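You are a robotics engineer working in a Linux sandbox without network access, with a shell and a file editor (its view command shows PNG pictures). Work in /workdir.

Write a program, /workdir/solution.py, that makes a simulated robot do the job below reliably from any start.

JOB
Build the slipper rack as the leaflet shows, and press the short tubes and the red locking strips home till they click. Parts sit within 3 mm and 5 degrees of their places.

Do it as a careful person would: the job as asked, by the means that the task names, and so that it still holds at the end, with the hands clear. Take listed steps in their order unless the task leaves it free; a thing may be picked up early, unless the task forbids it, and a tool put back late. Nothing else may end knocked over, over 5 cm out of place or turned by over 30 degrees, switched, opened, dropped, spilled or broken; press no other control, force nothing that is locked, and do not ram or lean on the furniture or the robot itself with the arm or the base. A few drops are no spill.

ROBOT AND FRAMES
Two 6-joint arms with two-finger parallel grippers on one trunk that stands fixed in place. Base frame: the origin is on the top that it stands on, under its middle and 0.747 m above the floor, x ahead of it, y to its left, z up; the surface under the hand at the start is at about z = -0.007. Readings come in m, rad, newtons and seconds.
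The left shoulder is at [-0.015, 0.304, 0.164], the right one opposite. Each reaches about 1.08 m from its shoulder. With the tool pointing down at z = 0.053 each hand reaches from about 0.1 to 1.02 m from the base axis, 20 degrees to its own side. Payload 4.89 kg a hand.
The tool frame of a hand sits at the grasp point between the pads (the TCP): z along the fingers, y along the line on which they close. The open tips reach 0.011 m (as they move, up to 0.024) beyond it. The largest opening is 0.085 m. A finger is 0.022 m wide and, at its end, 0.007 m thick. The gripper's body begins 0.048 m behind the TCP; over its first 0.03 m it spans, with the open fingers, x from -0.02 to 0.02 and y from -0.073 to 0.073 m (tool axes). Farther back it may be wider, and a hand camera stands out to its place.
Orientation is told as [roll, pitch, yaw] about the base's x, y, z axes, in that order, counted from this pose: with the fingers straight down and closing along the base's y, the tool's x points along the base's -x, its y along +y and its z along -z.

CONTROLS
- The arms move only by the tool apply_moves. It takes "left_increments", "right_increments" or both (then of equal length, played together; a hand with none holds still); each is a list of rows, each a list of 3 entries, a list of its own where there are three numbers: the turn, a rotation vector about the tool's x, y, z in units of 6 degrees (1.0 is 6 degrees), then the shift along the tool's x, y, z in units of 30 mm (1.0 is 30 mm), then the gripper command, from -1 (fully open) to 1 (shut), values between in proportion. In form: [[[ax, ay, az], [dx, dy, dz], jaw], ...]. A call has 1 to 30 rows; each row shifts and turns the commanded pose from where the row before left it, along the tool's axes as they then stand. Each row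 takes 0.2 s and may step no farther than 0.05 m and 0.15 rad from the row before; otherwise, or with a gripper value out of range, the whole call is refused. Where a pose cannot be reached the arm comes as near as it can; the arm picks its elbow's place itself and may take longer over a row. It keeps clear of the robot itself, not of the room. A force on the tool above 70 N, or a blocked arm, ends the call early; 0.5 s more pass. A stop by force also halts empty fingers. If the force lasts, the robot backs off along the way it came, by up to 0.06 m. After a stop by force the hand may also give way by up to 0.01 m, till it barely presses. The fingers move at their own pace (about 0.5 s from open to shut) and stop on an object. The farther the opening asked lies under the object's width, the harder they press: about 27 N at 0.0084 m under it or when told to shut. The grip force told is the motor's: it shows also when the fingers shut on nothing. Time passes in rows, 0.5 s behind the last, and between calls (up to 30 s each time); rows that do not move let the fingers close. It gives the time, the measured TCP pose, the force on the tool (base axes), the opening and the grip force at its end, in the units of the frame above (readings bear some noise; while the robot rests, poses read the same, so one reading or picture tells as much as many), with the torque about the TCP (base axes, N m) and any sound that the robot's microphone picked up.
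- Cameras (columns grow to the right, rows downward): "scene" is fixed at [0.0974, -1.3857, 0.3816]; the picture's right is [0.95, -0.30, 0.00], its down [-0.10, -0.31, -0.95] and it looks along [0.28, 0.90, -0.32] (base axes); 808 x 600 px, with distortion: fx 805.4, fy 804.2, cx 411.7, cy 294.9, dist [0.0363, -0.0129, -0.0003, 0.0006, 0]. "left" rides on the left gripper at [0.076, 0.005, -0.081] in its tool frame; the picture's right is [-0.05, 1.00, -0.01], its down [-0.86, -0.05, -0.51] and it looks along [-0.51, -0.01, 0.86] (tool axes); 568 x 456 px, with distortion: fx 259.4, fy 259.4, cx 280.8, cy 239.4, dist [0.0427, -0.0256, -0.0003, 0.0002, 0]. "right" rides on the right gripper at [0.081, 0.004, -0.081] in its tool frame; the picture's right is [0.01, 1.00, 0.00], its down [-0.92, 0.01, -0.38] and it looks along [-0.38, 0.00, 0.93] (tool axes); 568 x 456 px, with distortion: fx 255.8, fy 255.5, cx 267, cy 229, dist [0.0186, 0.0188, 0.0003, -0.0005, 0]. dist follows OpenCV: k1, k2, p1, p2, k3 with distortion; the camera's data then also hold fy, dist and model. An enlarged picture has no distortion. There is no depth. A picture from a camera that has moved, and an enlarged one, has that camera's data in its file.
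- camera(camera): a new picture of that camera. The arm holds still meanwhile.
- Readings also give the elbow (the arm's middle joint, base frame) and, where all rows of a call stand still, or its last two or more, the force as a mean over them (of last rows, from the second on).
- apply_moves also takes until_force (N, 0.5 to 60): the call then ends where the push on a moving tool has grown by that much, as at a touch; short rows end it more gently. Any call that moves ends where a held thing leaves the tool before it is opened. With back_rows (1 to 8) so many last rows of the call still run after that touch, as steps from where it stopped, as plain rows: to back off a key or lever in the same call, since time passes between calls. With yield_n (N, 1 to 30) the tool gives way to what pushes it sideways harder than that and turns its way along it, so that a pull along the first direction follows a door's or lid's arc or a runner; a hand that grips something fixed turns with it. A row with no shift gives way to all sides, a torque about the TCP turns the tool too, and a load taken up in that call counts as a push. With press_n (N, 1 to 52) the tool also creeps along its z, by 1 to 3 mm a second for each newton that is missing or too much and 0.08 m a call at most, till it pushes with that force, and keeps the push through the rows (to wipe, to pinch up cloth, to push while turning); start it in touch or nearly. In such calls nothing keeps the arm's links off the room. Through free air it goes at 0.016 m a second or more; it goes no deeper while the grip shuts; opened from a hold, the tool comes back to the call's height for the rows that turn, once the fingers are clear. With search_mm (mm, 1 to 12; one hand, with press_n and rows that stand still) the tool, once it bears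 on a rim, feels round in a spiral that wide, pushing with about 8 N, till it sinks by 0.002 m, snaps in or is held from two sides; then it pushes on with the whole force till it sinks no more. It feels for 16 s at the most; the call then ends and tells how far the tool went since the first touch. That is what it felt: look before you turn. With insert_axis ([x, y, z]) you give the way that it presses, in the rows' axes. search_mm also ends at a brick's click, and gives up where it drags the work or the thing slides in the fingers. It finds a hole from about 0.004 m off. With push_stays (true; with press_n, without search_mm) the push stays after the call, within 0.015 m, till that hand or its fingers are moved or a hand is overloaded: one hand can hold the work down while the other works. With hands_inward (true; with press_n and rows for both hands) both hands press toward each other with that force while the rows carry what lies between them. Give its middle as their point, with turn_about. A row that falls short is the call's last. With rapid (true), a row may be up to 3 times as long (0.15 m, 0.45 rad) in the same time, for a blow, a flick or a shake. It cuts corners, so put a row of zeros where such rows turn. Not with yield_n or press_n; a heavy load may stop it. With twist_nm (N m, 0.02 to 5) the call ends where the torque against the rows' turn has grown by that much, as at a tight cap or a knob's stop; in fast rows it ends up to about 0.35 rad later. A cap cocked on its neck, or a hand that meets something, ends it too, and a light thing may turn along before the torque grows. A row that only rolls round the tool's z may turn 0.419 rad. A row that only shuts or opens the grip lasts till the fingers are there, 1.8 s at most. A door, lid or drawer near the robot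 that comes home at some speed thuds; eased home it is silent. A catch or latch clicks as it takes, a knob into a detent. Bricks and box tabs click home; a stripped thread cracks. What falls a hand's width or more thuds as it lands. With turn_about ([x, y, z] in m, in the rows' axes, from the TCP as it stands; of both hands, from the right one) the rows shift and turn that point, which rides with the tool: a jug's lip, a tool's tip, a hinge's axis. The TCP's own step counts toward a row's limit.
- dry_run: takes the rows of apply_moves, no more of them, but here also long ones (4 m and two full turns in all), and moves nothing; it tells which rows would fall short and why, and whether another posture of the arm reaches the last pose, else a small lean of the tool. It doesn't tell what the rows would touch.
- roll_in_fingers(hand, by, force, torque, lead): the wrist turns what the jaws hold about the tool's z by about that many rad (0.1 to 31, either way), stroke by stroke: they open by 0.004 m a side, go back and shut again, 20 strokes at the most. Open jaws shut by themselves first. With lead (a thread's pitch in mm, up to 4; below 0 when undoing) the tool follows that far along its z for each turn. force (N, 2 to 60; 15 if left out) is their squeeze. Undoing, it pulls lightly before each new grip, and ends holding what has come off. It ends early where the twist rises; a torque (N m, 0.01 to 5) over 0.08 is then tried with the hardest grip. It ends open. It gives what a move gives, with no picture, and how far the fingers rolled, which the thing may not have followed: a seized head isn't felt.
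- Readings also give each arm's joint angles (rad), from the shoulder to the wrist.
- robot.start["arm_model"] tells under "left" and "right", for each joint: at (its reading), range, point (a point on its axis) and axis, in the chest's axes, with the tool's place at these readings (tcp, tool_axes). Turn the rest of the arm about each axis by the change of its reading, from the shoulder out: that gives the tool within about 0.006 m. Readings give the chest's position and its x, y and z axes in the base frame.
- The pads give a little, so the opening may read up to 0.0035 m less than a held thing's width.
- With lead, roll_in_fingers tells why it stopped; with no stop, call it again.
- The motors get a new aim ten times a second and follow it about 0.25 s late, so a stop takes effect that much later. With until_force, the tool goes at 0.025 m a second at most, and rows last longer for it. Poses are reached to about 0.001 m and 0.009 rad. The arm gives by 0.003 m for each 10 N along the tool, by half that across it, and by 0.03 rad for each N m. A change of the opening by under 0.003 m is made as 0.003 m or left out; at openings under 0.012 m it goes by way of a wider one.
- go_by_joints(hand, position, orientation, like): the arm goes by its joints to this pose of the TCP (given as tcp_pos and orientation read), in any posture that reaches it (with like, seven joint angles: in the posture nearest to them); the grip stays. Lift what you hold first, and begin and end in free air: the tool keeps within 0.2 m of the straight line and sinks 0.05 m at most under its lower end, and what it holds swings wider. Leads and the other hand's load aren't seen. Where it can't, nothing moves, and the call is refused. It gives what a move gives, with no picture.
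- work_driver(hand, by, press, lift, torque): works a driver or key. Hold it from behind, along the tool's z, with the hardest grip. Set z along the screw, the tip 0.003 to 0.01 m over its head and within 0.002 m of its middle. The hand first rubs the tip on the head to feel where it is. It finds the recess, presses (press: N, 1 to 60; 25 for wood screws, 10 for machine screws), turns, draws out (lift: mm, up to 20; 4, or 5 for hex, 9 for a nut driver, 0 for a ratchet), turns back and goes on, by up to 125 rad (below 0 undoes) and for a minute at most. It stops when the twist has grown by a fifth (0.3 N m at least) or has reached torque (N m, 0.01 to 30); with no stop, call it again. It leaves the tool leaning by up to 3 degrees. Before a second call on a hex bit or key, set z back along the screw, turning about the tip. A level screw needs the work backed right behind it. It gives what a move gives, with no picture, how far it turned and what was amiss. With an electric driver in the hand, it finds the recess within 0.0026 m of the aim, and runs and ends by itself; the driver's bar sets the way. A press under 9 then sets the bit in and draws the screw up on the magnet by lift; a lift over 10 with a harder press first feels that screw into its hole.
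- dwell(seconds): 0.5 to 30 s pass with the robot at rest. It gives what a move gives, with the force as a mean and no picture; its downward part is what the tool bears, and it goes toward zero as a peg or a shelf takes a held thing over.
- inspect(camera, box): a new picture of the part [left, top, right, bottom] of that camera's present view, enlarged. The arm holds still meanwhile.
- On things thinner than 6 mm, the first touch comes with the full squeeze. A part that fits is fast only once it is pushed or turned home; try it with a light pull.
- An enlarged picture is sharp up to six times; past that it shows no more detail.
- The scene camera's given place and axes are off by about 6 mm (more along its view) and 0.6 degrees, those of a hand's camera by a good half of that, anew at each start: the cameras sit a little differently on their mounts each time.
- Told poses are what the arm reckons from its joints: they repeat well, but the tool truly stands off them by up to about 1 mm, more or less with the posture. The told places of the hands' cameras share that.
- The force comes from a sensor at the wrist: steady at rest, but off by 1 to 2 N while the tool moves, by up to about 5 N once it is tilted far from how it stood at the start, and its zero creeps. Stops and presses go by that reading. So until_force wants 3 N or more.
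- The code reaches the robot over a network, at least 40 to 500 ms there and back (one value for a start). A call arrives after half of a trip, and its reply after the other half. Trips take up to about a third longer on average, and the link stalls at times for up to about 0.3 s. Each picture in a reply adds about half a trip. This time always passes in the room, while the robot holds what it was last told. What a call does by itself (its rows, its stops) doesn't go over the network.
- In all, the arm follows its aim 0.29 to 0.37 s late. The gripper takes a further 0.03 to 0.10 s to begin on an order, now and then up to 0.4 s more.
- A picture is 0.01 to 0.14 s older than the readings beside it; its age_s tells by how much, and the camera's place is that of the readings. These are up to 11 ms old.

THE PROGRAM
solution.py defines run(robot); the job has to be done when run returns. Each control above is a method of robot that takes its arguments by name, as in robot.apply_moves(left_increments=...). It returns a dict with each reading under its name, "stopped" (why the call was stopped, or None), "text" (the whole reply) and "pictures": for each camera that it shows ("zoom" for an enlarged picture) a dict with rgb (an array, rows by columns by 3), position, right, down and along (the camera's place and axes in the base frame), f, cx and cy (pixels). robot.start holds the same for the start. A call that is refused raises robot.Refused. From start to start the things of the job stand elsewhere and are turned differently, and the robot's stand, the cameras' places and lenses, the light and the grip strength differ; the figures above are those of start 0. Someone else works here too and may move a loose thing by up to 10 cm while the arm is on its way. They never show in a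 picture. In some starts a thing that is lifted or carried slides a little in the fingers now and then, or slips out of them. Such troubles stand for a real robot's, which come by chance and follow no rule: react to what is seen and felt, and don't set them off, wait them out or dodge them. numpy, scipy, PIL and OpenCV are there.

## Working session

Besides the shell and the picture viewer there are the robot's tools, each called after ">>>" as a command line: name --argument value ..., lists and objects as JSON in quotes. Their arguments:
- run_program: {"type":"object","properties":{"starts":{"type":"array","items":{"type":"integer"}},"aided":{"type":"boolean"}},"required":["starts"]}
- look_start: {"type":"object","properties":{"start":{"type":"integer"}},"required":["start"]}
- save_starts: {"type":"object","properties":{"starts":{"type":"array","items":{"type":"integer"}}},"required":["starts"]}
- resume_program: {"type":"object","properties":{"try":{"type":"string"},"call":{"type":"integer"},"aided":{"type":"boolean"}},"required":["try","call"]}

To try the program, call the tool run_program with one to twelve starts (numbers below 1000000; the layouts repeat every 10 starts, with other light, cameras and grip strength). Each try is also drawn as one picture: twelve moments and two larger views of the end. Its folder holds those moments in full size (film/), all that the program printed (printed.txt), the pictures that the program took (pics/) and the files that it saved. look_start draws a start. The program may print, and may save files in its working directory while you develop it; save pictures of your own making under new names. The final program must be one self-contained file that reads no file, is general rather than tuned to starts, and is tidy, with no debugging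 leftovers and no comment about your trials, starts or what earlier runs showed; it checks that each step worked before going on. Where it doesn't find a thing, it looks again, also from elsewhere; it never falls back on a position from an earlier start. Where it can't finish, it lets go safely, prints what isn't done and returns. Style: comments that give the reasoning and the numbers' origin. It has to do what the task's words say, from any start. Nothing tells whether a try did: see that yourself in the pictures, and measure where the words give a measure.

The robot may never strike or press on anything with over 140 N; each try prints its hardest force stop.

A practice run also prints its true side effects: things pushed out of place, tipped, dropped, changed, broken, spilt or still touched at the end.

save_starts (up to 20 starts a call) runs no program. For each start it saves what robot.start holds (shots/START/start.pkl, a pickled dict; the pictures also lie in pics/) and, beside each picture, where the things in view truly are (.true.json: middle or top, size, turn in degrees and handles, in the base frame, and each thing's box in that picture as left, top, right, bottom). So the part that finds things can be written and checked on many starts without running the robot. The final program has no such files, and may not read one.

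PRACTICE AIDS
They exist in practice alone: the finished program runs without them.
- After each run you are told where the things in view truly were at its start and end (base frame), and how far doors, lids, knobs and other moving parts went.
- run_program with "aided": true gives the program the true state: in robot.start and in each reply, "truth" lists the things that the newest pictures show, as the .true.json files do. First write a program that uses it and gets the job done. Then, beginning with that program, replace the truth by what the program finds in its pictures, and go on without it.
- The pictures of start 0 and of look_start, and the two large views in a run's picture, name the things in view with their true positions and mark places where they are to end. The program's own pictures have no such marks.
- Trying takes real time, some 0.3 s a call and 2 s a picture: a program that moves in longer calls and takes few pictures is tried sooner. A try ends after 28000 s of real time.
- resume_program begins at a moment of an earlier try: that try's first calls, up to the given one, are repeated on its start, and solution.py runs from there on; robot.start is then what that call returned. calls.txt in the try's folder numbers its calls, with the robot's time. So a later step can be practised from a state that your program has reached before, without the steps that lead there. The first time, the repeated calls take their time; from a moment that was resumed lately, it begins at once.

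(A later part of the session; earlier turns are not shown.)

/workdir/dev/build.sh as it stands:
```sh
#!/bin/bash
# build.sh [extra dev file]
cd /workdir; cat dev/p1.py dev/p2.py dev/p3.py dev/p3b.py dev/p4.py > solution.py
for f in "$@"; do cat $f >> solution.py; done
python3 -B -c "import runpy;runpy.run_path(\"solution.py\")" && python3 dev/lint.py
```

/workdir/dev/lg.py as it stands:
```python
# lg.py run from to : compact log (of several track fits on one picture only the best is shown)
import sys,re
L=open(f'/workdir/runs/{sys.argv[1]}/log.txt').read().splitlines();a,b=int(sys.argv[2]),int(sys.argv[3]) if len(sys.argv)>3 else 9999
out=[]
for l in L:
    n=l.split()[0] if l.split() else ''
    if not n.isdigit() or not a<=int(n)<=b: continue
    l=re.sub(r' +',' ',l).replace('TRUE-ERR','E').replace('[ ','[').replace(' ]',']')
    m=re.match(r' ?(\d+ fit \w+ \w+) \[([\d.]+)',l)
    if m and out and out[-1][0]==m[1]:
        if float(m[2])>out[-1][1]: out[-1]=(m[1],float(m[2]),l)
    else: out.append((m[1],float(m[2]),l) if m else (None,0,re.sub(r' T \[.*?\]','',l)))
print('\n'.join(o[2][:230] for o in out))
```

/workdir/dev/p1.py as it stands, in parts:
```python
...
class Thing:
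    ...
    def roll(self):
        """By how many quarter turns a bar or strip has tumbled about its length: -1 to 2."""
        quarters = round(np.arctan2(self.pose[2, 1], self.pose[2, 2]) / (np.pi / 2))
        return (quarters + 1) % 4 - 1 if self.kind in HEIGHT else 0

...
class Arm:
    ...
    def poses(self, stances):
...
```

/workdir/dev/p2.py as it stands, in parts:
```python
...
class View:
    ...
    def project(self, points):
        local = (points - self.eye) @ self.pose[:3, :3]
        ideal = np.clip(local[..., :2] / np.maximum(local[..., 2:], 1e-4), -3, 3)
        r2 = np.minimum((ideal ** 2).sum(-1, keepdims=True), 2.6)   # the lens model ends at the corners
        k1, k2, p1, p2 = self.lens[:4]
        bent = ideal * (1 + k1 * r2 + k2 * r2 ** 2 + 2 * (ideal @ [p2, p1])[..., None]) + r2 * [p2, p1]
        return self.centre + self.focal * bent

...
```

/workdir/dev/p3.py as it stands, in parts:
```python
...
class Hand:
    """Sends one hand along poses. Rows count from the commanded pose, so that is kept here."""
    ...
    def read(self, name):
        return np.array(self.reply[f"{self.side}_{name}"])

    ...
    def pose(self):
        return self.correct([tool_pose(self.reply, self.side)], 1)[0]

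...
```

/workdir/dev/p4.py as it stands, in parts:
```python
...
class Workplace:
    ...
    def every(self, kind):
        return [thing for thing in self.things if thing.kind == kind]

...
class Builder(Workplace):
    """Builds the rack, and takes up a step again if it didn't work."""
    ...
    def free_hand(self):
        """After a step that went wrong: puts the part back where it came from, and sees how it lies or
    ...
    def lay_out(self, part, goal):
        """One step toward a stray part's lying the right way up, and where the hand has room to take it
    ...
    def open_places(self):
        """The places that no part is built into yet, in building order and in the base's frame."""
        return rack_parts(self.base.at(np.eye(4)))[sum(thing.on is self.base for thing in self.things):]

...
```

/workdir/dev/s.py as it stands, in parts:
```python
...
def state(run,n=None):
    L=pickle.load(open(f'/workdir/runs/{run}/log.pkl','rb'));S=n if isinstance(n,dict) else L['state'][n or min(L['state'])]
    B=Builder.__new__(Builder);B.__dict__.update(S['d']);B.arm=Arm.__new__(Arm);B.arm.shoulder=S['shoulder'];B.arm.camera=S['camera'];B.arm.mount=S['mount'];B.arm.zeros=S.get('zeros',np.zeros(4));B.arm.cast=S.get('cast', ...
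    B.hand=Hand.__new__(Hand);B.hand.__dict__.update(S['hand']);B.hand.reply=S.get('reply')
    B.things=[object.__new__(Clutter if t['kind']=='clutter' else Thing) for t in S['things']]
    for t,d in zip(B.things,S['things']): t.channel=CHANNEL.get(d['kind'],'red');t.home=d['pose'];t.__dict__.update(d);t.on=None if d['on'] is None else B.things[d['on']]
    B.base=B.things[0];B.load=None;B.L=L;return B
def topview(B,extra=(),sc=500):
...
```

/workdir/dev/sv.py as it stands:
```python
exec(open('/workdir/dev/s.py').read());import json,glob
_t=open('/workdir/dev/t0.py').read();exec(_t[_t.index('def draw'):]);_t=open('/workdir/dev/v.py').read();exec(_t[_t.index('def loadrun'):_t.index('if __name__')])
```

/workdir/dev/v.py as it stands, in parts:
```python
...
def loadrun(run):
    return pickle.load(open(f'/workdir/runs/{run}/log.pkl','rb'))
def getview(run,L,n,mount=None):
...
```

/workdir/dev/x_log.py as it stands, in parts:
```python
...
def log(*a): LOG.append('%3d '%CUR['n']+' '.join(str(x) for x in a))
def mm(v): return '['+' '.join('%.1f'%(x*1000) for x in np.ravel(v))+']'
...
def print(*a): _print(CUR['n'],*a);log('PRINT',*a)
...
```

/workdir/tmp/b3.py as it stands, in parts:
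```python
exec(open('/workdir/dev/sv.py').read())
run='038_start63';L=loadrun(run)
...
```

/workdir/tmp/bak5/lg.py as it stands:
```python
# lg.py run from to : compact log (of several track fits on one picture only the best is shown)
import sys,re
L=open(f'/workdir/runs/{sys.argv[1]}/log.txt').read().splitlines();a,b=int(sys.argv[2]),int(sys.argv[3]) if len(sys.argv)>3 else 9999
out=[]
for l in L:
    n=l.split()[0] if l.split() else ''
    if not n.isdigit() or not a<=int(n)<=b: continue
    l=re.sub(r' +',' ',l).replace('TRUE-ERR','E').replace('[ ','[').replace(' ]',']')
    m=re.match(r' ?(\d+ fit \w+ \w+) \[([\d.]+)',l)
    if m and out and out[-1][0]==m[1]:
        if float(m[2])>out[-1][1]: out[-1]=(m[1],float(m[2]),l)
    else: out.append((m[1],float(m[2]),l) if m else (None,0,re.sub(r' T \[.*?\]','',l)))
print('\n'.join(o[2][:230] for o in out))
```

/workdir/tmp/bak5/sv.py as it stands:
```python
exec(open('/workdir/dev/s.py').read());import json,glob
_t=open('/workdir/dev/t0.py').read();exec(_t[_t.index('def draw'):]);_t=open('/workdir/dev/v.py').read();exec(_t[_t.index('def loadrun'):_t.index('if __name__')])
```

View /workdir/tmp/a.png

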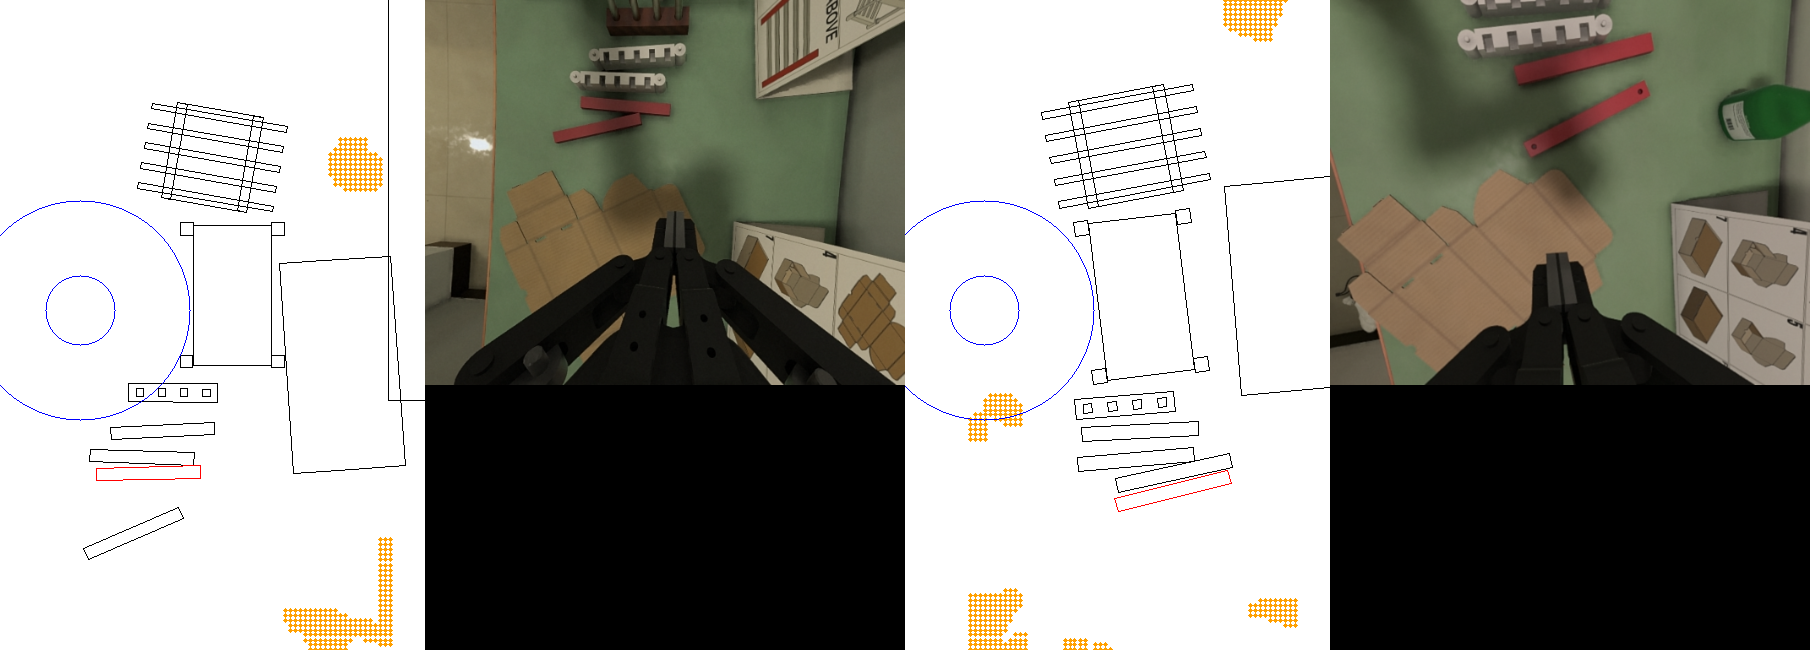

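```bash
cd /workdir; cat > tmp/b4.py <<'E'
exec(open('/workdir/dev/s.py').read())
import glob
ims=[]
for run,pic in (('043_start64',6),('043_start67',240)):
    B=state(run);B=state(run,B.L['finds'][-1]['state']);ims.append(topview(B,sc=350))
    f=sorted(glob.glob(f'/workdir/runs/{run}/pics/*_right.png'),key=lambda f:abs(int(f.split('/')[-1][:3])-pic))[0];print(f)
    im=cv2.imread(f);im=cv2.resize(im,(400,321));ims.append(np.vstack([im,np.zeros((len(ims[-1])-321,400,3),np.uint8)]))
    for f in B.L['finds']: print(f['n'][0],[t['centre'][:2] for t in f['truth'] if 'spray' in t['name']],end=';')
cv2.imwrite('/workdir/tmp/a.png',np.hstack(ims))
E
python3 tmp/b4.py
```

```text
/workdir/runs/043_start64/pics/006_right.png
63 [[0.559, -0.994]];94 [[0.559, -0.994]];122 [[0.559, -0.994]];163 [];220 [[0.568, -0.986]];252 [[0.568, -0.986]];292 [[0.568, -0.986]];326 [[0.568, -0.986]];366 [[0.568, -0.986]];398 [[0.568, -0.986]];/workdir/runs/043_start67/pics/239_right.png
59 [];98 [];132 [];164 [];203 [];237 [];
```

View /workdir/tmp/a.png

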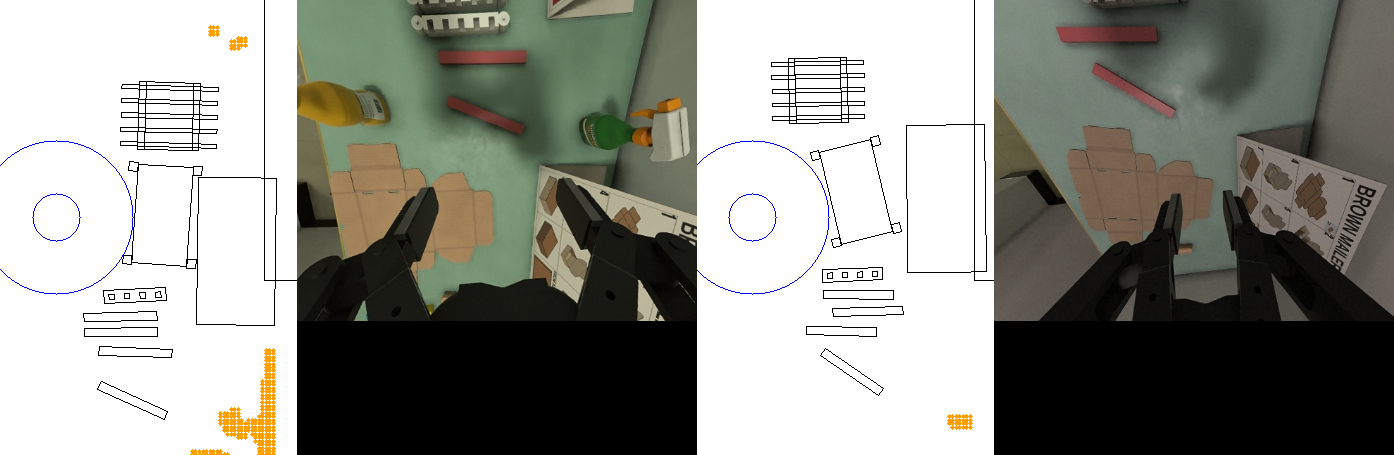

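```bash
cd /workdir; cat > tmp/b6.py <<'E'
exec(open('/workdir/dev/sv.py').read())
import os
run='043_start64';L=loadrun(run);ims=[]
for n in sorted(L['pics']):
    if 118<n<225 and os.path.exists(f'/workdir/runs/{run}/pics/{n:03d}_right.png'):
        v=getview(run,L,n);p=v.project(np.array([[.56,-.99,.15]]))[0].astype(int);print(n,mm(v.tool[:3,3].round(2)),end=' ')
        if 0<p[0]<600 and -20<p[1]<470:
            im=cv2.copyMakeBorder(cv2.imread(f'/workdir/runs/{run}/pics/{n:03d}_right.png'),200,200,200,200,0)[p[1]+110:p[1]+290,p[0]+110:p[0]+290].copy()
            cv2.putText(im,str(n),(3,15),0,.5,(255,255,255));ims.append(im)
cv2.imwrite('/workdir/tmp/a.png',np.hstack(ims))
E
python3 tmp/b6.py; echo; python3 dev/lg.py 043_start64 134 212 | grep -v "fit track\|PRINT\|find\|close" | cut -c1-130
```

```text
121 [220.0 -1040.0 330.0] 125 [340.0 -930.0 350.0] 162 [210.0 -1050.0 330.0] 
134 locate strip None [-16.3 76.9 0.0 0.0 -0.0 -414.0] E [0.6 0.8 0.5]
134 LAB round 3 roll 0 E [0.6 0.8 0.5]
136 hold [-26.3 0.0 25.5] stance [[-1.36, 0.52, 0.1, 0.0, 1.57, -0.05], [-0.9, 0.27, 0.26, -0.0, 1.57, -0.84]]
140 mv [300.2 -903.5 15.9] F [-0.1 -0.3 0.9] w [34.8] 
146 mv [241.8 -951.4 47.7] F [-12.2 -19.6 13.3] w [69.6] row 1 : the force on
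147 mv [232.9 -950.1 45.9] F [-29. -10.5 -14.5] w [75.6] row 1 : the force on
149 mv [221.2 -948.8 42.6] F [-21.8 -2.4 -23.8] w [69.2] row 3 : the force on
151 mv [219.2 -950.0 46.0] F [-14.9 -2.2 -13.6] w [81.6] row 3 : the force on
153 mv [215.7 -952.6 46.3] F [-24.9 10.7 -39.3] w [74.8] row 3 : the force on
155 mv [200.7 -951.6 48.9] F [-18.1 4.4 -18.2] w [78.4] row 3 : the force on
157 mv [197.0 -958.6 50.9] F [-24.5 20.9 -34.] w [78.4] row 3 : the force on
159 mv [188.8 -958.7 49.8] F [-18.7 0.6 -17.3] w [80.8] row 3 : the force on
167 truly []
191 locate strip None [43.1 -130.9 11.8 3121.8 174.8 1.5] 
191 LAB round 10 roll 2 
191 > lay_out strip [355.8 -548.1 156.6]
193 hold [96.3 -0.0 -12.8] stance [[-1.93, 0.28, -0.01, 0.81, 1.0, 2.65], [-1.22, 0.68, 0.17, -0.72, 2.16, 2.58]]
198 mv [158.8 -915.2 15.3] F [2.7 -1.1 1.1] w [35.2] 
200 > lay_over [214.4 -914.5 92.3]
204 mv [328.2 -965.8 135.1] F [0.6 -0.5 3.4] w [25.2] 
205 mv [371.7 -984.7 33.7] F [-0.4 -0.1 1.5] w [24.8] 
206 mv [372.8 -985.5 18.0] F [-1.1 0.3 1.4] w [24.8] 
210 mv [372.5 -985.4 17.2] F [-0.9 -0.1 0.9] w [24.8] row 11 : F by as muc
```

View /workdir/tmp/a.png

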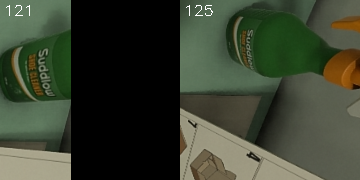

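```bash
cd /workdir; cat > tmp/x_spr.py <<'E'

_sd2=Hand.send;SP=[]
def sd2(self,poses,**o):
    for i in range(0,len(poses),10):
        r=_sd2(self,poses[i:i+10],**o)
        t=[x for c in ('scene',) for x in self.robot.r.camera(camera=c)['truth'] if 'spray' in x['name'] or 'washing' in x['name']]
        if not SP: log('SPR',t)
        t=[x['centre'] for x in t]
        if not SP or SP[-1]!=t: log('SPR',t,mm(self.pose[:3,3]),self.pose[:3,2].round(2),self.pose[:3,0].round(2))
        SP.append(t)
        if not r: break
    return r
def lab(self):
    self.free_hand();Hand.send=sd2
    self.lay_out([t for t in self.every('strip') if t.roll()][0],self.base.pose@self.open_places()[-2].pose)
Builder.build=lab
E
python3 dev/resume.py 043_start64; python3 dev/resume.py 043_start64 159 tmp/x_spr.py
```

```text
[47, 59, 89, 118, 147, 149, 151, 153, 155, 157, 159, 206, 248, 278, 322, 352, 394]
NO ATTR {'append', 'TOP', 'CELL'}
lines 1719 long []
```

>>> resume_program --try "043_start64" --call 159 --aided true

```text
start 64: the program ran to its end; ended at 387 s after 112 calls; force stops 8, the hardest at 301 N; side effects: none; picture: runs/044_start64/film.png
truly, at the start (base frame, m): slipper rack base middle [0.293, -0.43, 0.01], turned -85.0 degrees; side bar middle [0.245, -0.705, 0.011], turned -88.0 degrees; side bar middle [0.247, -0.75, 0.011], turned -90.0 degrees; long tube middle [0.386, -0.051, 0.008], turned 178.0 degrees; long tube middle [0.385, -0.091, 0.008], turned 178.0 degrees; long tube middle [0.384, -0.134, 0.008], turned 178.0 degrees; long tube middle [0.383, -0.173, 0.008], turned 178.0 degrees; long tube middle [0.382, -0.213, 0.008], turned 178.0 degrees; short tube middle [0.219, -0.648, 0.064], turned 130.0 degrees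; short tube middle [0.264, -0.646, 0.064], turned 6.0 degrees; short tube middle [0.308, -0.644, 0.064], turned -36.0 degrees; short tube middle [0.353, -0.642, 0.064], turned -161.0 degrees; locking strip middle [0.287, -0.812, -0.003], turned -92.0 degrees; locking strip middle [0.286, -0.946, -0.003], turned -114.0 degrees; shoe cleaner spray middle [0.559, -0.994, 0.104], turned -71.0 degrees; shine brush middle [0.33, 0.039, 0.014], turned 21.0 degrees
truly, at the end (base frame, m): slipper rack base middle [0.365, -0.415, 0.01], turned -94.0 degrees; side bar middle [0.245, -0.705, 0.011], turned -88.0 degrees; side bar middle [0.247, -0.75, 0.011], turned -90.0 degrees; long tube middle [0.386, -0.051, 0.008], turned 178.0 degrees; long tube middle [0.385, -0.091, 0.008], turned 178.0 degrees; long tube middle [0.384, -0.134, 0.008], turned 178.0 degrees; long tube middle [0.383, -0.173, 0.008], turned 178.0 degrees; long tube middle [0.382, -0.213, 0.008], turned 178.0 degrees; short tube middle [0.219, -0.648, 0.064], turned 130.0 degrees; short tube middle [0.264, -0.646, 0.064], turned 6.0 degrees; short tube middle [0.308, -0.644, 0.064], turned -36.0 degrees; short tube middle [0.353, -0.642, 0.064], turned -161.0 degrees; locking strip middle [0.287, -0.812, -0.003], turned -92.0 degrees; locking strip middle [0.28, -0.944, -0.003], turned 66.0 degrees; shoe cleaner spray middle [0.568, -0.986, 0.104], turned -101.0 degrees; kitchen roll middle [0.565, 0.12, 0.106], turned 177.0 degrees
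truly, parts that move: brown mailer left lid wing turns from 90 (shut) to 0 (open) degrees: 0 at the start, 0 to 0 on the way, 0 at the end; brown mailer tuck flap turns from 90 (shut) to 0 (open) degrees: -0 at the start, -0 to -0 on the way, -0 at the end; brown mailer left back ear turns from 90 (shut) to 0 (open) degrees: 0 at the start, 0 to 0 on the way, 0 at the end
235 Not built in: post, post, post, post, bar, bar, tube, tube, tube, tube, tube, strip, strip.
235 calls 235 real 138s
```

```bash
cd /workdir; grep -E "SPR|lay_o|PRINT" runs/044_start64/log.txt | cut -c1-420 | head -20
```

```text
175 > lay_out strip [355.8 -548.1 156.6]
179 SPR []
179 SPR [] [251.1 -995.9 260.1] [ 0.19 -0.25 -0.95] [0.84 0.55 0.03]
186 SPR [[0.011, -0.916, 0.104]] [157.8 -915.0 16.0] [ 0.28 -0.77 -0.58] [ 0.23 -0.53  0.82]
187 > lay_over [214.4 -914.5 92.3]
191 SPR [] [246.0 -926.9 432.0] [-0.68  0.32 -0.65] [ 0.59 -0.29 -0.76]
192 SPR [[0.011, -0.916, 0.104]] [249.8 -930.5 201.8] [-0.71  0.32 -0.63] [ 0.57 -0.26 -0.78]
195 SPR [[0.568, -0.986, 0.104]] [301.3 -953.6 160.5] [-0.61  0.27 -0.75] [ 0.68 -0.3  -0.67]
214 SPR [[0.011, -0.916, 0.104]] [222.3 -830.6 328.9] [ 0.    0.32 -0.95] [0.   0.95 0.32]
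219 SPR [] [341.8 -724.1 347.5] [ 0.01  0.03 -1.  ] [0.   1.   0.03]
223 SPR [[0.568, -0.986, 0.104]] [341.8 -882.3 323.0] [-0.    0.46 -0.89] [-0.    0.89  0.46]
227 SPR [[0.011, -0.916, 0.104]] [228.6 -1041.4 269.2] [ 0.    0.32 -0.95] [-0.    0.95  0.32]
232 SPR [[0.568, -0.986, 0.104]] [349.4 -952.1 287.4] [ 0.    0.03 -1.  ] [0.   1.   0.03]
235 PRINT Not built in: post, post, post, post, bar, bar, tube, tube, tube, tube, tube, strip, strip.
```

```bash
cd /workdir; ls; cat dev/build.sh; wc -l dev/p*.py; cat dev/p3.py
```

```text
dev
pics
runs
shots
solution.py
start0
tmp
#!/bin/bash
# build.sh [extra dev file]
cd /workdir; cat dev/p1.py dev/p2.py dev/p3.py dev/p3b.py dev/p4.py > solution.py
for f in "$@"; do cat $f >> solution.py; done
python3 -B -c "import runpy;runpy.run_path(\"solution.py\")" && python3 dev/lint.py
  343 dev/p1.py
  460 dev/p2.py
  108 dev/p3.py
  137 dev/p3b.py
  669 dev/p4.py
 1717 total

# ---------------------------------------------------------------------------------------- motion

TOUCH = 8    # N; well over the sensor's 2 N of error in motion, well under what makes the grip slip
PRESS = 63   # N; clicks take up to about 49 N, and the arm stops by itself at 70 N


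class Trouble(Exception):
    """A step didn't work; the text says how."""


class Missing(Exception):
    """A thing can't be found from anywhere, so it is no use to try again."""


def line(start, end, step=0.01):
    """Poses from start to end in a straight line, turning evenly; a radian counts as 0.3 m."""
    way = offset(start, end)
    count = int(max(length(way[:3]), 0.3 * length(way[3:])) / step) + 1
    return list(start @ nudge(np.linspace(0, 1, count + 1)[:, None] * way))


class Hand:
    """Sends one hand along poses. Rows count from the commanded pose, so that is kept here."""

    def __init__(self, robot, side, correct=lambda poses, sign: poses):
        self.robot, self.side, self.correct, self.reply = robot, side, correct, robot.start
        self.aim, self.opening = self.pose, self.read("grip_width")
        self.clicked = False   # whether the part that is being built in has been heard to click home
        self.holds = False     # whether a part should be between the fingers

    def read(self, name):
        return np.array(self.reply[f"{self.side}_{name}"])

    @property
    def pose(self):
        return self.correct([tool_pose(self.reply, self.side)], 1)[0]

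    def _rows(self, poses):
        jaw = float(np.clip(1 - self.opening / 0.0425, -1, 1))
        told = self.correct([self.aim, *poses], -1)
        ways = [offset(a, b) for a, b in zip(told, told[1:])]
        return {f"{self.side}_increments":
                [[(np.degrees(way[3:]) / 6).tolist(), (way[:3] / 0.03).tolist(), jaw] for way in ways]}

    def send(self, poses, **options):
        """One row for each pose. Gives whether all of them were run."""
        for first in range(0, len(poses), 30):
            part = poses[first:first + 30]
            self.reply = self.robot.apply_moves(**self._rows(part), **options)
            self.clicked |= any(text.startswith("heard") and ("snap" in text or "click" in text)
                                for text in self.reply["text"].splitlines())
            error = offset(part[-1], self.pose)
            # Even the hardest press bends the arm by less than this.
            arrived = not self.reply["stopped"] and length(error[:3]) < 0.03 and length(error[3:]) < 0.06
            self.aim = part[-1] if arrived else self.pose   # a stop moves the commanded pose to the tool
            if self.holds and self.read("grip_width") < 0.004:   # the thinnest part reads 0.008 at least
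                self.holds = False
                raise Trouble("a part slipped out of the fingers")
            if not arrived:
                return False
        return True

    def reaches(self, path):
        """Whether the controller would follow the path without meeting the robot itself."""
        poses = [path[i] for i in np.linspace(0, len(path) - 1, min(len(path), 30)).round().astype(int)]
        return f"{self.side} hand would fall short" not in self.robot.dry_run(**self._rows(poses))

    def follow(self, path, pace=0.04, rest=2):
        """Runs along a path at pace (m a row), starting and ending softly, then rests some rows."""
        ways = np.array([offset(a, b) for a, b in zip(path, path[1:])])
        marks = np.r_[0, np.cumsum(np.maximum(length(ways[:, :3]), 0.32 * length(ways[:, 3:])) + 1e-9)]
        count = int(marks[-1] / pace) + 4
        speeds = np.minimum(np.minimum(np.arange(count) + 1, count - np.arange(count)), 4)
        places = np.interp(np.cumsum(speeds) / speeds.sum() * marks[-1], marks, np.arange(len(path)))
        legs = np.minimum(places.astype(int), len(ways) - 1)
        poses = [path[leg] @ nudge((place - leg) * ways[leg]) for leg, place in zip(legs, places)]
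        if not self.send(poses + [path[-1]] * rest):
            raise Trouble(f"the arm was stopped on its way ({self.reply['stopped']})")
        if rest:   # the tool rests at random around the commanded pose, so this keeps the aim from drifting
            self.aim = self.aim @ nudge(0.4 * offset(self.aim, self.pose))

    def go(self, pose, pace=0.03, rest=2):
        self.follow(line(self.aim, pose), pace, rest)

    def feel(self, poses, force, step=0.005):
        """Goes straight from pose to pose until the push has grown by the force. Gives whether it has."""
        path = [pose for a, b in zip([self.aim] + poses, poses) for pose in line(a, b, step)[1:]]
        return not self.send(path, until_force=float(force))

    def press(self):
        """Pushes straight down, harder and harder, till something clicks or the hand sinks away, as when
        the grip slips. Then it takes the push off."""
        top = self.pose[2, 3]
        for _ in range(9):
            force = self.read("wrist_force")
            if self.clicked or force[2] > PRESS - 3 or self.pose[2, 3] < top - 0.005:
                break
            # The arm gives by 0.3 mm a newton along the tool, and by half that across it.
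            step = shift(*0.00015 * force[:2], -0.0003 * min(PRESS - force[2], 15))
            self.send(line(self.aim, step @ self.aim, 0.002)[1:])
        self.go(raised(self.aim, self.pose[2, 3] - self.aim[2, 3]))

    def open_to(self, opening):
        self.opening = opening
        self.send([self.aim])
        return float(self.read("grip_width"))
```

```bash
cd /workdir; cat dev/p4.py | sed -n 1,340p
```

```text
# ------------------------------------------------------------------------- looking and travelling

CRUISE = 0.26   # hand and load travel above this; the tallest things on the bench are bottles of 0.23
DROOP = 0.02    # a long part that turns a little in the fingers hangs this much lower

# How far each of the six coordinates of a pose is in doubt.
ON_BENCH = (0.01, 0.01, 0, 0, 0, 0.05)
ASKEW = (0.01, 0.01, 0.0007, 0.003, 0.003, 0.05)       # also by the arm's own error in its present posture
FALLEN = (0.01, 0.01, 0.004, 0.05, 0.05, 0.05)
IN_HAND = (0.005, 0.0005, 0.005, 0.002, 0.05, 0.003)   # the pads leave a part free in their plane only
ENDWISE = (0.005, 0.0005, 0.0003, 0, 0.002, 0.003)     # one view of a level tube doesn't tell its height
IN_RACK = (0.002, 0.002, 0.002, 0.02, 0.02, 0.02)


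class Workplace:
    """Keeps track of the things on the bench, and takes the right hand safely among them."""

    def __init__(self, robot):
        self.robot, self.arm = robot, Arm(robot.start)
        self.hand = Hand(robot, "right", self.arm.correct)
        self.things, self.base, self.floor = [], None, -0.007
        self.load = self.hold = None   # the part in the hand, and the tool's pose in its frame
        self.droop = DROOP             # how much lower than that it may hang

    def every(self, kind):
        return [thing for thing in self.things if thing.kind == kind]

    def besides(self, *left_out):
        return [thing for thing in self.things if thing not in left_out]

    def move(self, thing, pose):
        """Notes a thing's new pose; what stands in it has moved along."""
        for other in self.things:
            if other.on is thing:
                other.pose = pose @ inv(thing.pose) @ other.pose
        thing.pose = pose

    def load_balls(self):
        return self.load.at(inv(self.hold)).balls() if self.load else np.zeros((0, 4))

    def room(self, poses, touched=None, droop=0.0):
        opening = self.hand.opening or self.hand.read("grip_width")
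        return self.arm.room(poses, opening, self.besides(self.load, touched), self.floor,
                             self.load_balls() + (0, 0, 0, droop))

    def route(self, start, goal):
        """The path up, across and down with the most room, the lower and shorter if it has enough."""
        balls = np.vstack([hand_balls(self.hand.opening), self.load_balls()])
        cruise = self.floor + CRUISE + (self.droop - DROOP if self.load else 0)
        lifts = [cruise - (apply(pose, balls[:, :3])[:, 2] - balls[:, 3]).min() for pose in (start, goal)]
        options = []
        for extra, bow in itertools.product((0, 0.06, 0.12), (0, 0.08, 0.16)):
            first, last = (raised(pose, max(lift + extra, 0)) for pose, lift in zip((start, goal), lifts))
            stances = np.linspace(*self.arm.stances([first, last]), 40)
            stances[:, 1] += bow * np.sin(np.linspace(0, np.pi, 40))   # swings a long load wide of the arm
            across = list(self.arm.poses(stances))
            options.append((self.room(across, droop=DROOP), line(start, first) + across + line(last, goal)))
            if options[-1][0] > COMFORT:
                break
        return max(options, key=lambda option: round(option[0], 3))[1]

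    def travel(self, goal):
        """Takes the hand to a pose if there is a free way. Gives whether there was."""
        start = self.hand.aim
        near = length((goal - start)[:2, 3]) < 0.1 and length(offset(start, goal)[3:]) < 0.6
        path = line(start, goal)
        if not near or self.room(path) < 0.9 * min(self.room([start, goal]), COMFORT):
            path = self.route(start, goal)
        if self.room(path) < min(0, self.room([start]) - 0.001) or not self.hand.reaches(path):
            return False
        self.hand.follow(path, 0.03 if self.load else 0.04)
        if length(self.hand.read("wrist_force")) > 2 * TOUCH:   # it leans on something that wasn't seen
            self.hand.follow(path[::-1], 0.03)
            return False
        return True

    def view_of(self, picture):
        return View(picture, self.hand.read("grip_width"), self.arm)

    def look(self):
        return self.view_of(self.robot.camera(camera="right")["pictures"]["right"])

    def enlarged(self, view, points):
        """A sharper view of that part of the present view in which the points lie."""
        pixels, size = view.project(points), np.array(view.light.shape[::-1])
        half = size * min(((np.ptp(pixels, axis=0) + 60) / size).max(), 1) / 2
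        middle = np.clip((pixels.min(0) + pixels.max(0)) / 2, half, size - half)
        box = [int(value) for value in (*middle - half, *middle + half)]
        picture = self.robot.inspect(camera="right", box=box)["pictures"]["zoom"]
        # It comes with a colour cast of its own.
        gains = view.rgb[box[1]:box[3], box[0]:box[2]].mean((0, 1)) / np.mean(picture["rgb"], (0, 1))
        return self.view_of({**picture, "rgb": picture["rgb"] * gains})

    def look_at(self, spot, height, yaw=0.0, slant=0.0):
        """A view of a spot (x, y) on the bench in a list, empty if the hand can't get there. The spot
        comes to lie a little above the picture's middle, clear of the fingers."""
        tilt = np.arctan2(-self.arm.camera[0, 2], self.arm.camera[2, 2]) - 0.17
        for outward, higher in ((0, 0), (0.06, 0.03), (-0.08, 0.03), (0.14, 0.06)):
            eye = [*spot[:2], self.floor] + (height + higher) * (Z - np.tan(slant) * turn(Z, yaw)[:3, 0])
            pose = (flat(*eye + outward * X, yaw) @ turn(Y, tilt - slant) @ DOWN @ shift(*-self.arm.camera[:3, 3]))
            if self.room([pose]) > 0 and self.travel(pose):
                return [self.look()]
        return []

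    def track(self, thing, views, freedom=ON_BENCH):
        """Refits a thing near where it was. Gives whether it is there."""
        bars = [bar for bar in self.every("bar") if bar.on is thing]
        if thing is self.base:
            self.move(thing, flat(*thing.pose[:2, 3], self.floor, yaw_of(thing.pose)))
            freedom = ASKEW
        freedom = (np.reshape(freedom, (2, 3)) @ np.abs(thing.pose[:3, :3])).ravel()   # into the thing's own axes
        best, best_pose = 0.55, None
        for step in (shift(), shift(0.004), shift(-0.004), shift(0, 0.004), shift(0, -0.004)):
            trial = thing.at(step @ thing.pose)
            share = fit(views, trial, freedom, self.besides(thing, thing.on, *bars), (0.005, 0.003, 0.002, 0.001),
                        [bar.at(step @ bar.pose) for bar in bars]).max()
            if share > best + 0.03:
                best, best_pose = share, trial.pose
            if share > 0.9:
                break
        if best_pose is not None:
            self.move(thing, best_pose)
        return best_pose is not None

    def sightings(self, thing, views, window, yaws, count):
        """Things like this one on the bench within the window that are none of the others, the plainest first."""
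        found = []
        for _, pose in scan(views, thing, window, yaws, count):
            trial = thing.at(pose)
            share = fit(views, trial, ON_BENCH, (), (0.008, 0.005, 0.003, 0.002, 0.001)).max()
            if share > 0.6:
                found.append((share + scores(views, trial, trial.pose[None], 0)[0], trial))
        known = [other for other in self.every(thing.kind) if other is not thing]
        fresh = []
        for _, trial in sorted(found, key=lambda pair: -pair[0]):
            if gaps(trial.pose[None, :3, 3], 0, known + fresh)[0] > 0.004:
                fresh.append(trial)
        return fresh

    def views_round(self, spot, points, height):
        """Enlarged views of the points around a spot from up to three sides, as a fallen part's height
        has to be told by parallax. They are taken between the shoulder, which would hide it, and the wall."""
        x, y = np.clip(spot[0] - 0.05, 0.2, 0.38), spot[1] - 0.05
        return [self.enlarged(view, points) for outward, slant in ((0, 0), (0.12, 0.3), (0.12, -0.15))
                for view in self.look_at((x + outward, y), height, -np.pi / 2, slant)]

    def likeness(self, trial, views, others):
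        """Fits a part that may have fallen. Gives how well it suits the views, from 0 to about 1.7."""
        marks = []
        for channel in dict.fromkeys((trial.channel, CHANNEL.get(trial.kind, "red"))):
            seen = trial.at(trial.pose, channel)
            reaches = (0.008, 0.005, 0.003, 0.002, 0.001)
            if channel == "steel":   # gleams mislead from afar, but the ends show even against white
                seen.pose = best_of(views, seen, seen.pose @ nudges(spread(0.06, 0.001), 0, 0, 0, 0, 0), 0)
                reaches = reaches[2:]
            marks.append(fit(views, seen, FALLEN, others, reaches).mean() + scores(views, seen, seen.pose[None], 0)[0])
            if marks[-1] == max(marks):
                trial.pose = seen.pose
        # Slats, rails and the other parts have the same straight edges, but it can't lie inside them.
        middle = np.linspace(*seen.ends(), 9)
        inside = np.median(gaps(middle, 0, [other for other in others if other.kind != "clutter"])) < 0.003
        sunk = middle[:, 2].min() < self.floor + 0.001
        return 0 if inside or sunk else np.quantile(marks, 0.7)

    def find_part(self, part, views, window, guesses):
        """Finds a part at one of the guessed poses, or lying any way within the window; the likeliest
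        places get a closer look. Gives whether it did."""
        others = self.besides(part)
        lying = (part.at(shift(z=self.floor + RODS[part.kind][1] * part.scale), "grey") if part.kind in RODS
                 else part.at(shift(z=self.floor)))
        found = scan(views[:1], lying, window, spread(np.pi if part.kind == "bar" else 1.6, 0.02), 24)
        if part.kind in HEIGHT:   # it may have tumbled; a strip's outline is the same from either face
            rolls = part.rolls(np.arange(16 if part.kind == "bar" else 5) * np.pi / 8)
            on_side = raised(lying.pose @ rolls[4], (BAR_HALF - HEIGHT[part.kind] / 2) * part.scale)
            for _, pose in scan(views[:1], part.at(on_side), window, spread(1.6, 0.02), 5):
                pose = propped(views, part.at(pose)) @ inv(rolls[4])
                guesses = [*guesses, *pose @ rolls, *pose @ HALF_TURN @ rolls]
        if part.kind == "post":   # it may lean in its hole, or stand on the bench or on something near by
            foot = shift(POST_HALF * part.scale)
            leans = inv(foot) @ nudges(0, 0, 0, 0, spread(0.22, 0.02), spread(0.22, 0.02)) @ foot
            steps = nudges(spread(0.105, 0.003), spread(0.105, 0.003), (-0.012, -0.005, 0.015, 0.021, 0.027), 0, 0, 0)
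            guesses = [best_of(views, part, poses[gaps(poses[:, :3, 3], 0, others) > 0.004], 1.0)
                       for pose in guesses for poses in (pose @ leans, steps @ pose)
                       if gaps(poses[:, :3, 3], 0, others).max() > 0.004]
        trials = [part.at(pose) for pose in guesses] + [lying.at(propped(views, lying.at(pose))) for _, pose in found]
        marks = np.array([self.likeness(trial, views, others) for trial in trials])
        for trial in [trials[i] for i in np.argsort(-marks)[:3] if marks[i] > 0.7]:
            close = self.views_round(trial.pose[:2, 3], trial.ends(), 0.38)
            if len(close) > 1 and self.likeness(trial, close, others) > 1.12:
                part.pose, part.on = trial.pose, None
                if part.kind == "strip" and not faces_agree(close, part):
                    part.pose = part.pose @ part.rolls(np.pi)[0]
                if np.abs(part.ends() - lying.ends())[:, 2].max() < 0.004 and not part.roll():
                    part.pose = flat(*part.pose[:2, 3], 0, yaw_of(part.pose)) @ lying.pose
                return True
        return False

    def find_shifted(self, thing, views, window):
        """Finds a thing that stands on the bench as before, within the window. Gives whether it did."""
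        for found in self.sightings(thing, views, window, spread(0.8, 0.025), 4)[:1]:
            self.move(thing, found.pose)
        return self.track(thing, views)

    def locate(self, thing, spot=None, guesses=()):
        """Looks for a thing that isn't where it was, from three sides and then farther afield: someone
        may have moved it by 10 cm, or it has fallen and rolled. Its neighbours may have been knocked."""
        spot = thing.pose[:2, 3] if spot is None else spot
        for step in ((0, 0), (-0.1, 0.25), (-0.1, -0.25), (0.15, 0.1), (0.15, -0.1), (-0.18, 0), (0, 0.5), (0, -0.5)):
            x, y = np.clip(spot + step, (0.12, -1.05), (0.5, 0.08))   # short of wall and left hand
            half = 0.12 + length(thing.ends()[0] - thing.pose[:3, 3])
            corners = np.array([(x + a * half, y + b * half, self.floor) for a, b in CORNERS])
            views = self.views_round((x, y), corners, 0.44)
            if len(views) < 2:
                continue
            window = (x - 0.18, x + 0.18, y - 0.18, y + 0.18)
            for other in self.besides(thing, self.load):
                if (not other.on and other.kind in BULK and length(other.pose[:2, 3] - (x, y)) < 0.16
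                        and not self.track(other, views)):
                    self.find_shifted(other, views, window)
            if (self.find_part(thing, views, window, [thing.pose, *guesses]) if thing.kind in ENGAGEMENT
                    else self.find_shifted(thing, views, window)):
                return
        raise Missing(f"a {thing.kind} was not found")

    def take_stock(self, views):
        """Finds everything else in the views, once the base is known. Gives whether all is there."""
        k, (x, y) = self.base.scale, self.base.pose[:2, 3]
        self.things, bench = [self.base], (0.05, 0.6, -1.05, 0.15)
        for view in views:
            view.place()
        for kind, number, window, turns in (("holder", 1, bench, 1.6), ("rest", 1, bench, 1.6),
                                            ("bar", 2, bench, np.pi), ("strip", 2, bench, 1.6),
                                            ("leaflet", 1, (x + 0.11, x + 0.35, y - 0.3, y + 0.3), 0.4)):
            found = self.sightings(Thing(kind, shift(z=self.floor), k), views, window, spread(turns, 0.025), 8)[:number]
            self.things += found
        for holder in self.every("holder"):
            self.things += [Thing("post", holder.pose @ shift(i * HOLDER_PITCH * k, 0, (HOLDER_FLOOR + POST_HALF) * k)
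                                  @ UPRIGHT, k, holder) for i in (-1.5, -0.5, 0.5, 1.5)]
        for rest in self.every("rest"):
            self.things += [Thing("tube", rest.pose @ shift(0, i * REST_PITCH * k, REST_TOP * k), k, rest)
                            for i in range(-2, 3)]
        return len(self.things) == 17

    def calibrate(self, views, height_doubt):
        """Fits the base, the kit's scale, the bench's height and the errors of arm and camera to views
        of the base. Gives whether they all agree."""
        base, (x, y), told_aim = self.base, self.base.pose[:2, 3], self.arm.correct([self.hand.aim], -1)
        window = (x - 0.05, x + 0.05, y - 0.05, y + 0.05)   # at first they differ by up to a slat's width
        self.arm.zeros, self.arm.mount = np.zeros(4), np.eye(4)
        for view in views:
            view.place()
        for _ in range(2):
            seen_at = [scan([view], base, window, spread(0.08, 0.02))[0][1] for view in views]
            shares = fit(views, base, (0.02, 0.02, height_doubt, 0, 0, 0.1), self.every("post"),
                         (0.008, 0.008, 0.005, 0.003, 0.002, 0.001, 0.001), seen_at=seen_at)
            if shares.min() > 0.6:
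                break
        self.floor, self.hand.aim = base.pose[2, 3], self.arm.correct(told_aim, 1)[0]
        return shares.min() > 0.6

    def unfold(self):
        """The arm may start out bent over backward, with its elbow low. Then it is swung up over its
        shoulder first, and only then round to the front."""
        hand, first = self.hand, float(self.hand.read("joint angles")[0])
        if abs(first - self.arm.stances([hand.pose])[0, 0]) < 0.5:
            return
        for heading, lean, fold in ((first, -0.9, 1), (first, -0.5, 1), (1, -0.45, 1.1), (-0.3, -0.3, 1.3)):
            wrist = WRIST_LINK + 1j * (UPPER_ARM / np.exp(1j * lean) + FOREARM / np.exp(1j * (lean + fold)))
            pose = self.arm.poses(np.array([[heading, wrist.real, wrist.imag, 0, np.pi / 2, heading]]))[0]
            hand.reply = self.robot.go_by_joints(hand="right", position=pose[:3, 3].tolist(), orientation=[0, 0, 0],
                                                 like=[heading, lean, 0, fold, lean + fold, np.pi / 2, heading])
            hand.aim = hand.pose

    def survey(self):
        """Finds the kit, and learns the camera's errors from views of the base from many sides."""
        self.unfold()
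        self.hand.go(raised(self.hand.aim, max(0.36 - self.hand.aim[2, 3], 0)))
        for attempt in range(3):
            views = [view for y, yaw in ((-0.98, -1.57), (-0.8, 0), (-0.6, 0), (-0.37, 0), (-0.1, 0))
                     for view in self.look_at((0.3 + 0.03 * attempt, y + 0.04 * attempt), 0.46, yaw, 0.05)]
            if len(views) < 3:
                continue
            (_, pose), k = max(((scan(views[-2:-1], Thing("base", shift(z=self.floor), k), (0.15, 0.55, -0.6, -0.15),
                                      spread(0.8, 0.03))[0], k) for k in np.arange(0.88, 1.13, 0.03)),
                               key=lambda option: option[0][0])
            self.base = base = Thing("base", pose, k)
            self.calibrate(views[-3:], 0.005)
            self.take_stock(views)
            slanted = [view for yaw, slant in ((1.57, 0.4), (1.57, -0.2), (-1.57, 0.5), (-1.57, -0.2))
                       for view in self.look_at(base.pose[:2, 3] + [0.03, 0], 0.41, yaw, slant)]
            if len(slanted) > 2 and self.calibrate(views[-3:] + slanted, 0.02) and self.take_stock(views):
                slats = apply(base.pose, np.array([[(i * SLAT_PITCH, 0, SLAT_TOP) for i in range(-2, 3)]]) * base.scale)
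                self.arm.cast = float(np.median([sample(view.tint, view.project(slats)) for view in slanted]))
                leaflet = self.every("leaflet")[0]
                self.things.append(Clutter(views + slanted, self.besides(leaflet), leaflet, self.arm.shoulder))
                return
        raise Missing("not all of the kit was found")


# -------------------------------------------------------------------------------------- building

CLEAR = 0.07       # this far over a grasp, the fingers are clear of the part and the camera sees it
HOVER = 0.018      # this far over the mouth of its place, a part is clear of it even if it has slid
SEATED = 0.0035    # a part that has missed its place lies at least 6 mm too high, the pins' height
STRIP_LEAN = 1.3   # the hand's tilt, about 0.9 either way, leaves this much of half a turn undone


class Builder(Workplace):
    """Builds the rack, and takes up a step again if it didn't work."""

    def __init__(self, robot):
        super().__init__(robot)
        self.site, self.leeway = None, LEAFLET_PUSH   # where to build, and how far the leaflet may still go
        self.picked_from = None                       # where the last part was picked up
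        self.fallen = None                            # a part that is astray, and the spot where it fell

    def push_leaflet(self, distance):
        """Pushes the leaflet back with both finger tips, low down so that it doesn't tip. They ride up
        its slope as they go, so as not to wedge it against the bench."""
        leaflet, hand = self.every("leaflet")[0], self.hand
        back, (inward, _, upward) = leaflet.pose[:3, 0], (leaflet.pose @ LEAFLET_FACE)[:3, :3].T
        hand.open_to(0.085)
        for height, tilt in itertools.product((0.045, 0.06, 0.08), (0, 0.2)):
            touch = (leaflet.pose @ shift(height * np.tan(LEAFLET_LEAN), 0, height) @ turn(Y, tilt) @ DOWN
                     @ shift(0.011, 0, -0.011))   # the open tips' corner
            start, end = shift(*-0.008 * back) @ touch, shift(*distance * (back + 0.5 * upward)) @ touch
            if self.room(line(start, end), leaflet) > 0.01 and self.travel(raised(start, 0.03)):
                if not hand.feel([start], TOUCH):
                    hand.feel([end], 2 * TOUCH)
                    moved = (hand.pose - touch)[:3, 3] @ inward / (back @ inward)
                    self.move(leaflet, leaflet.pose @ shift(moved))
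                    self.leeway -= max(moved, 0)
                hand.go(raised(hand.aim, 0.04))
                return

    def make_room(self):
        """Slides the base out of the shoulder housing's sweep."""
        base, hand, leaflet = self.base, self.hand, self.every("leaflet")[0]
```

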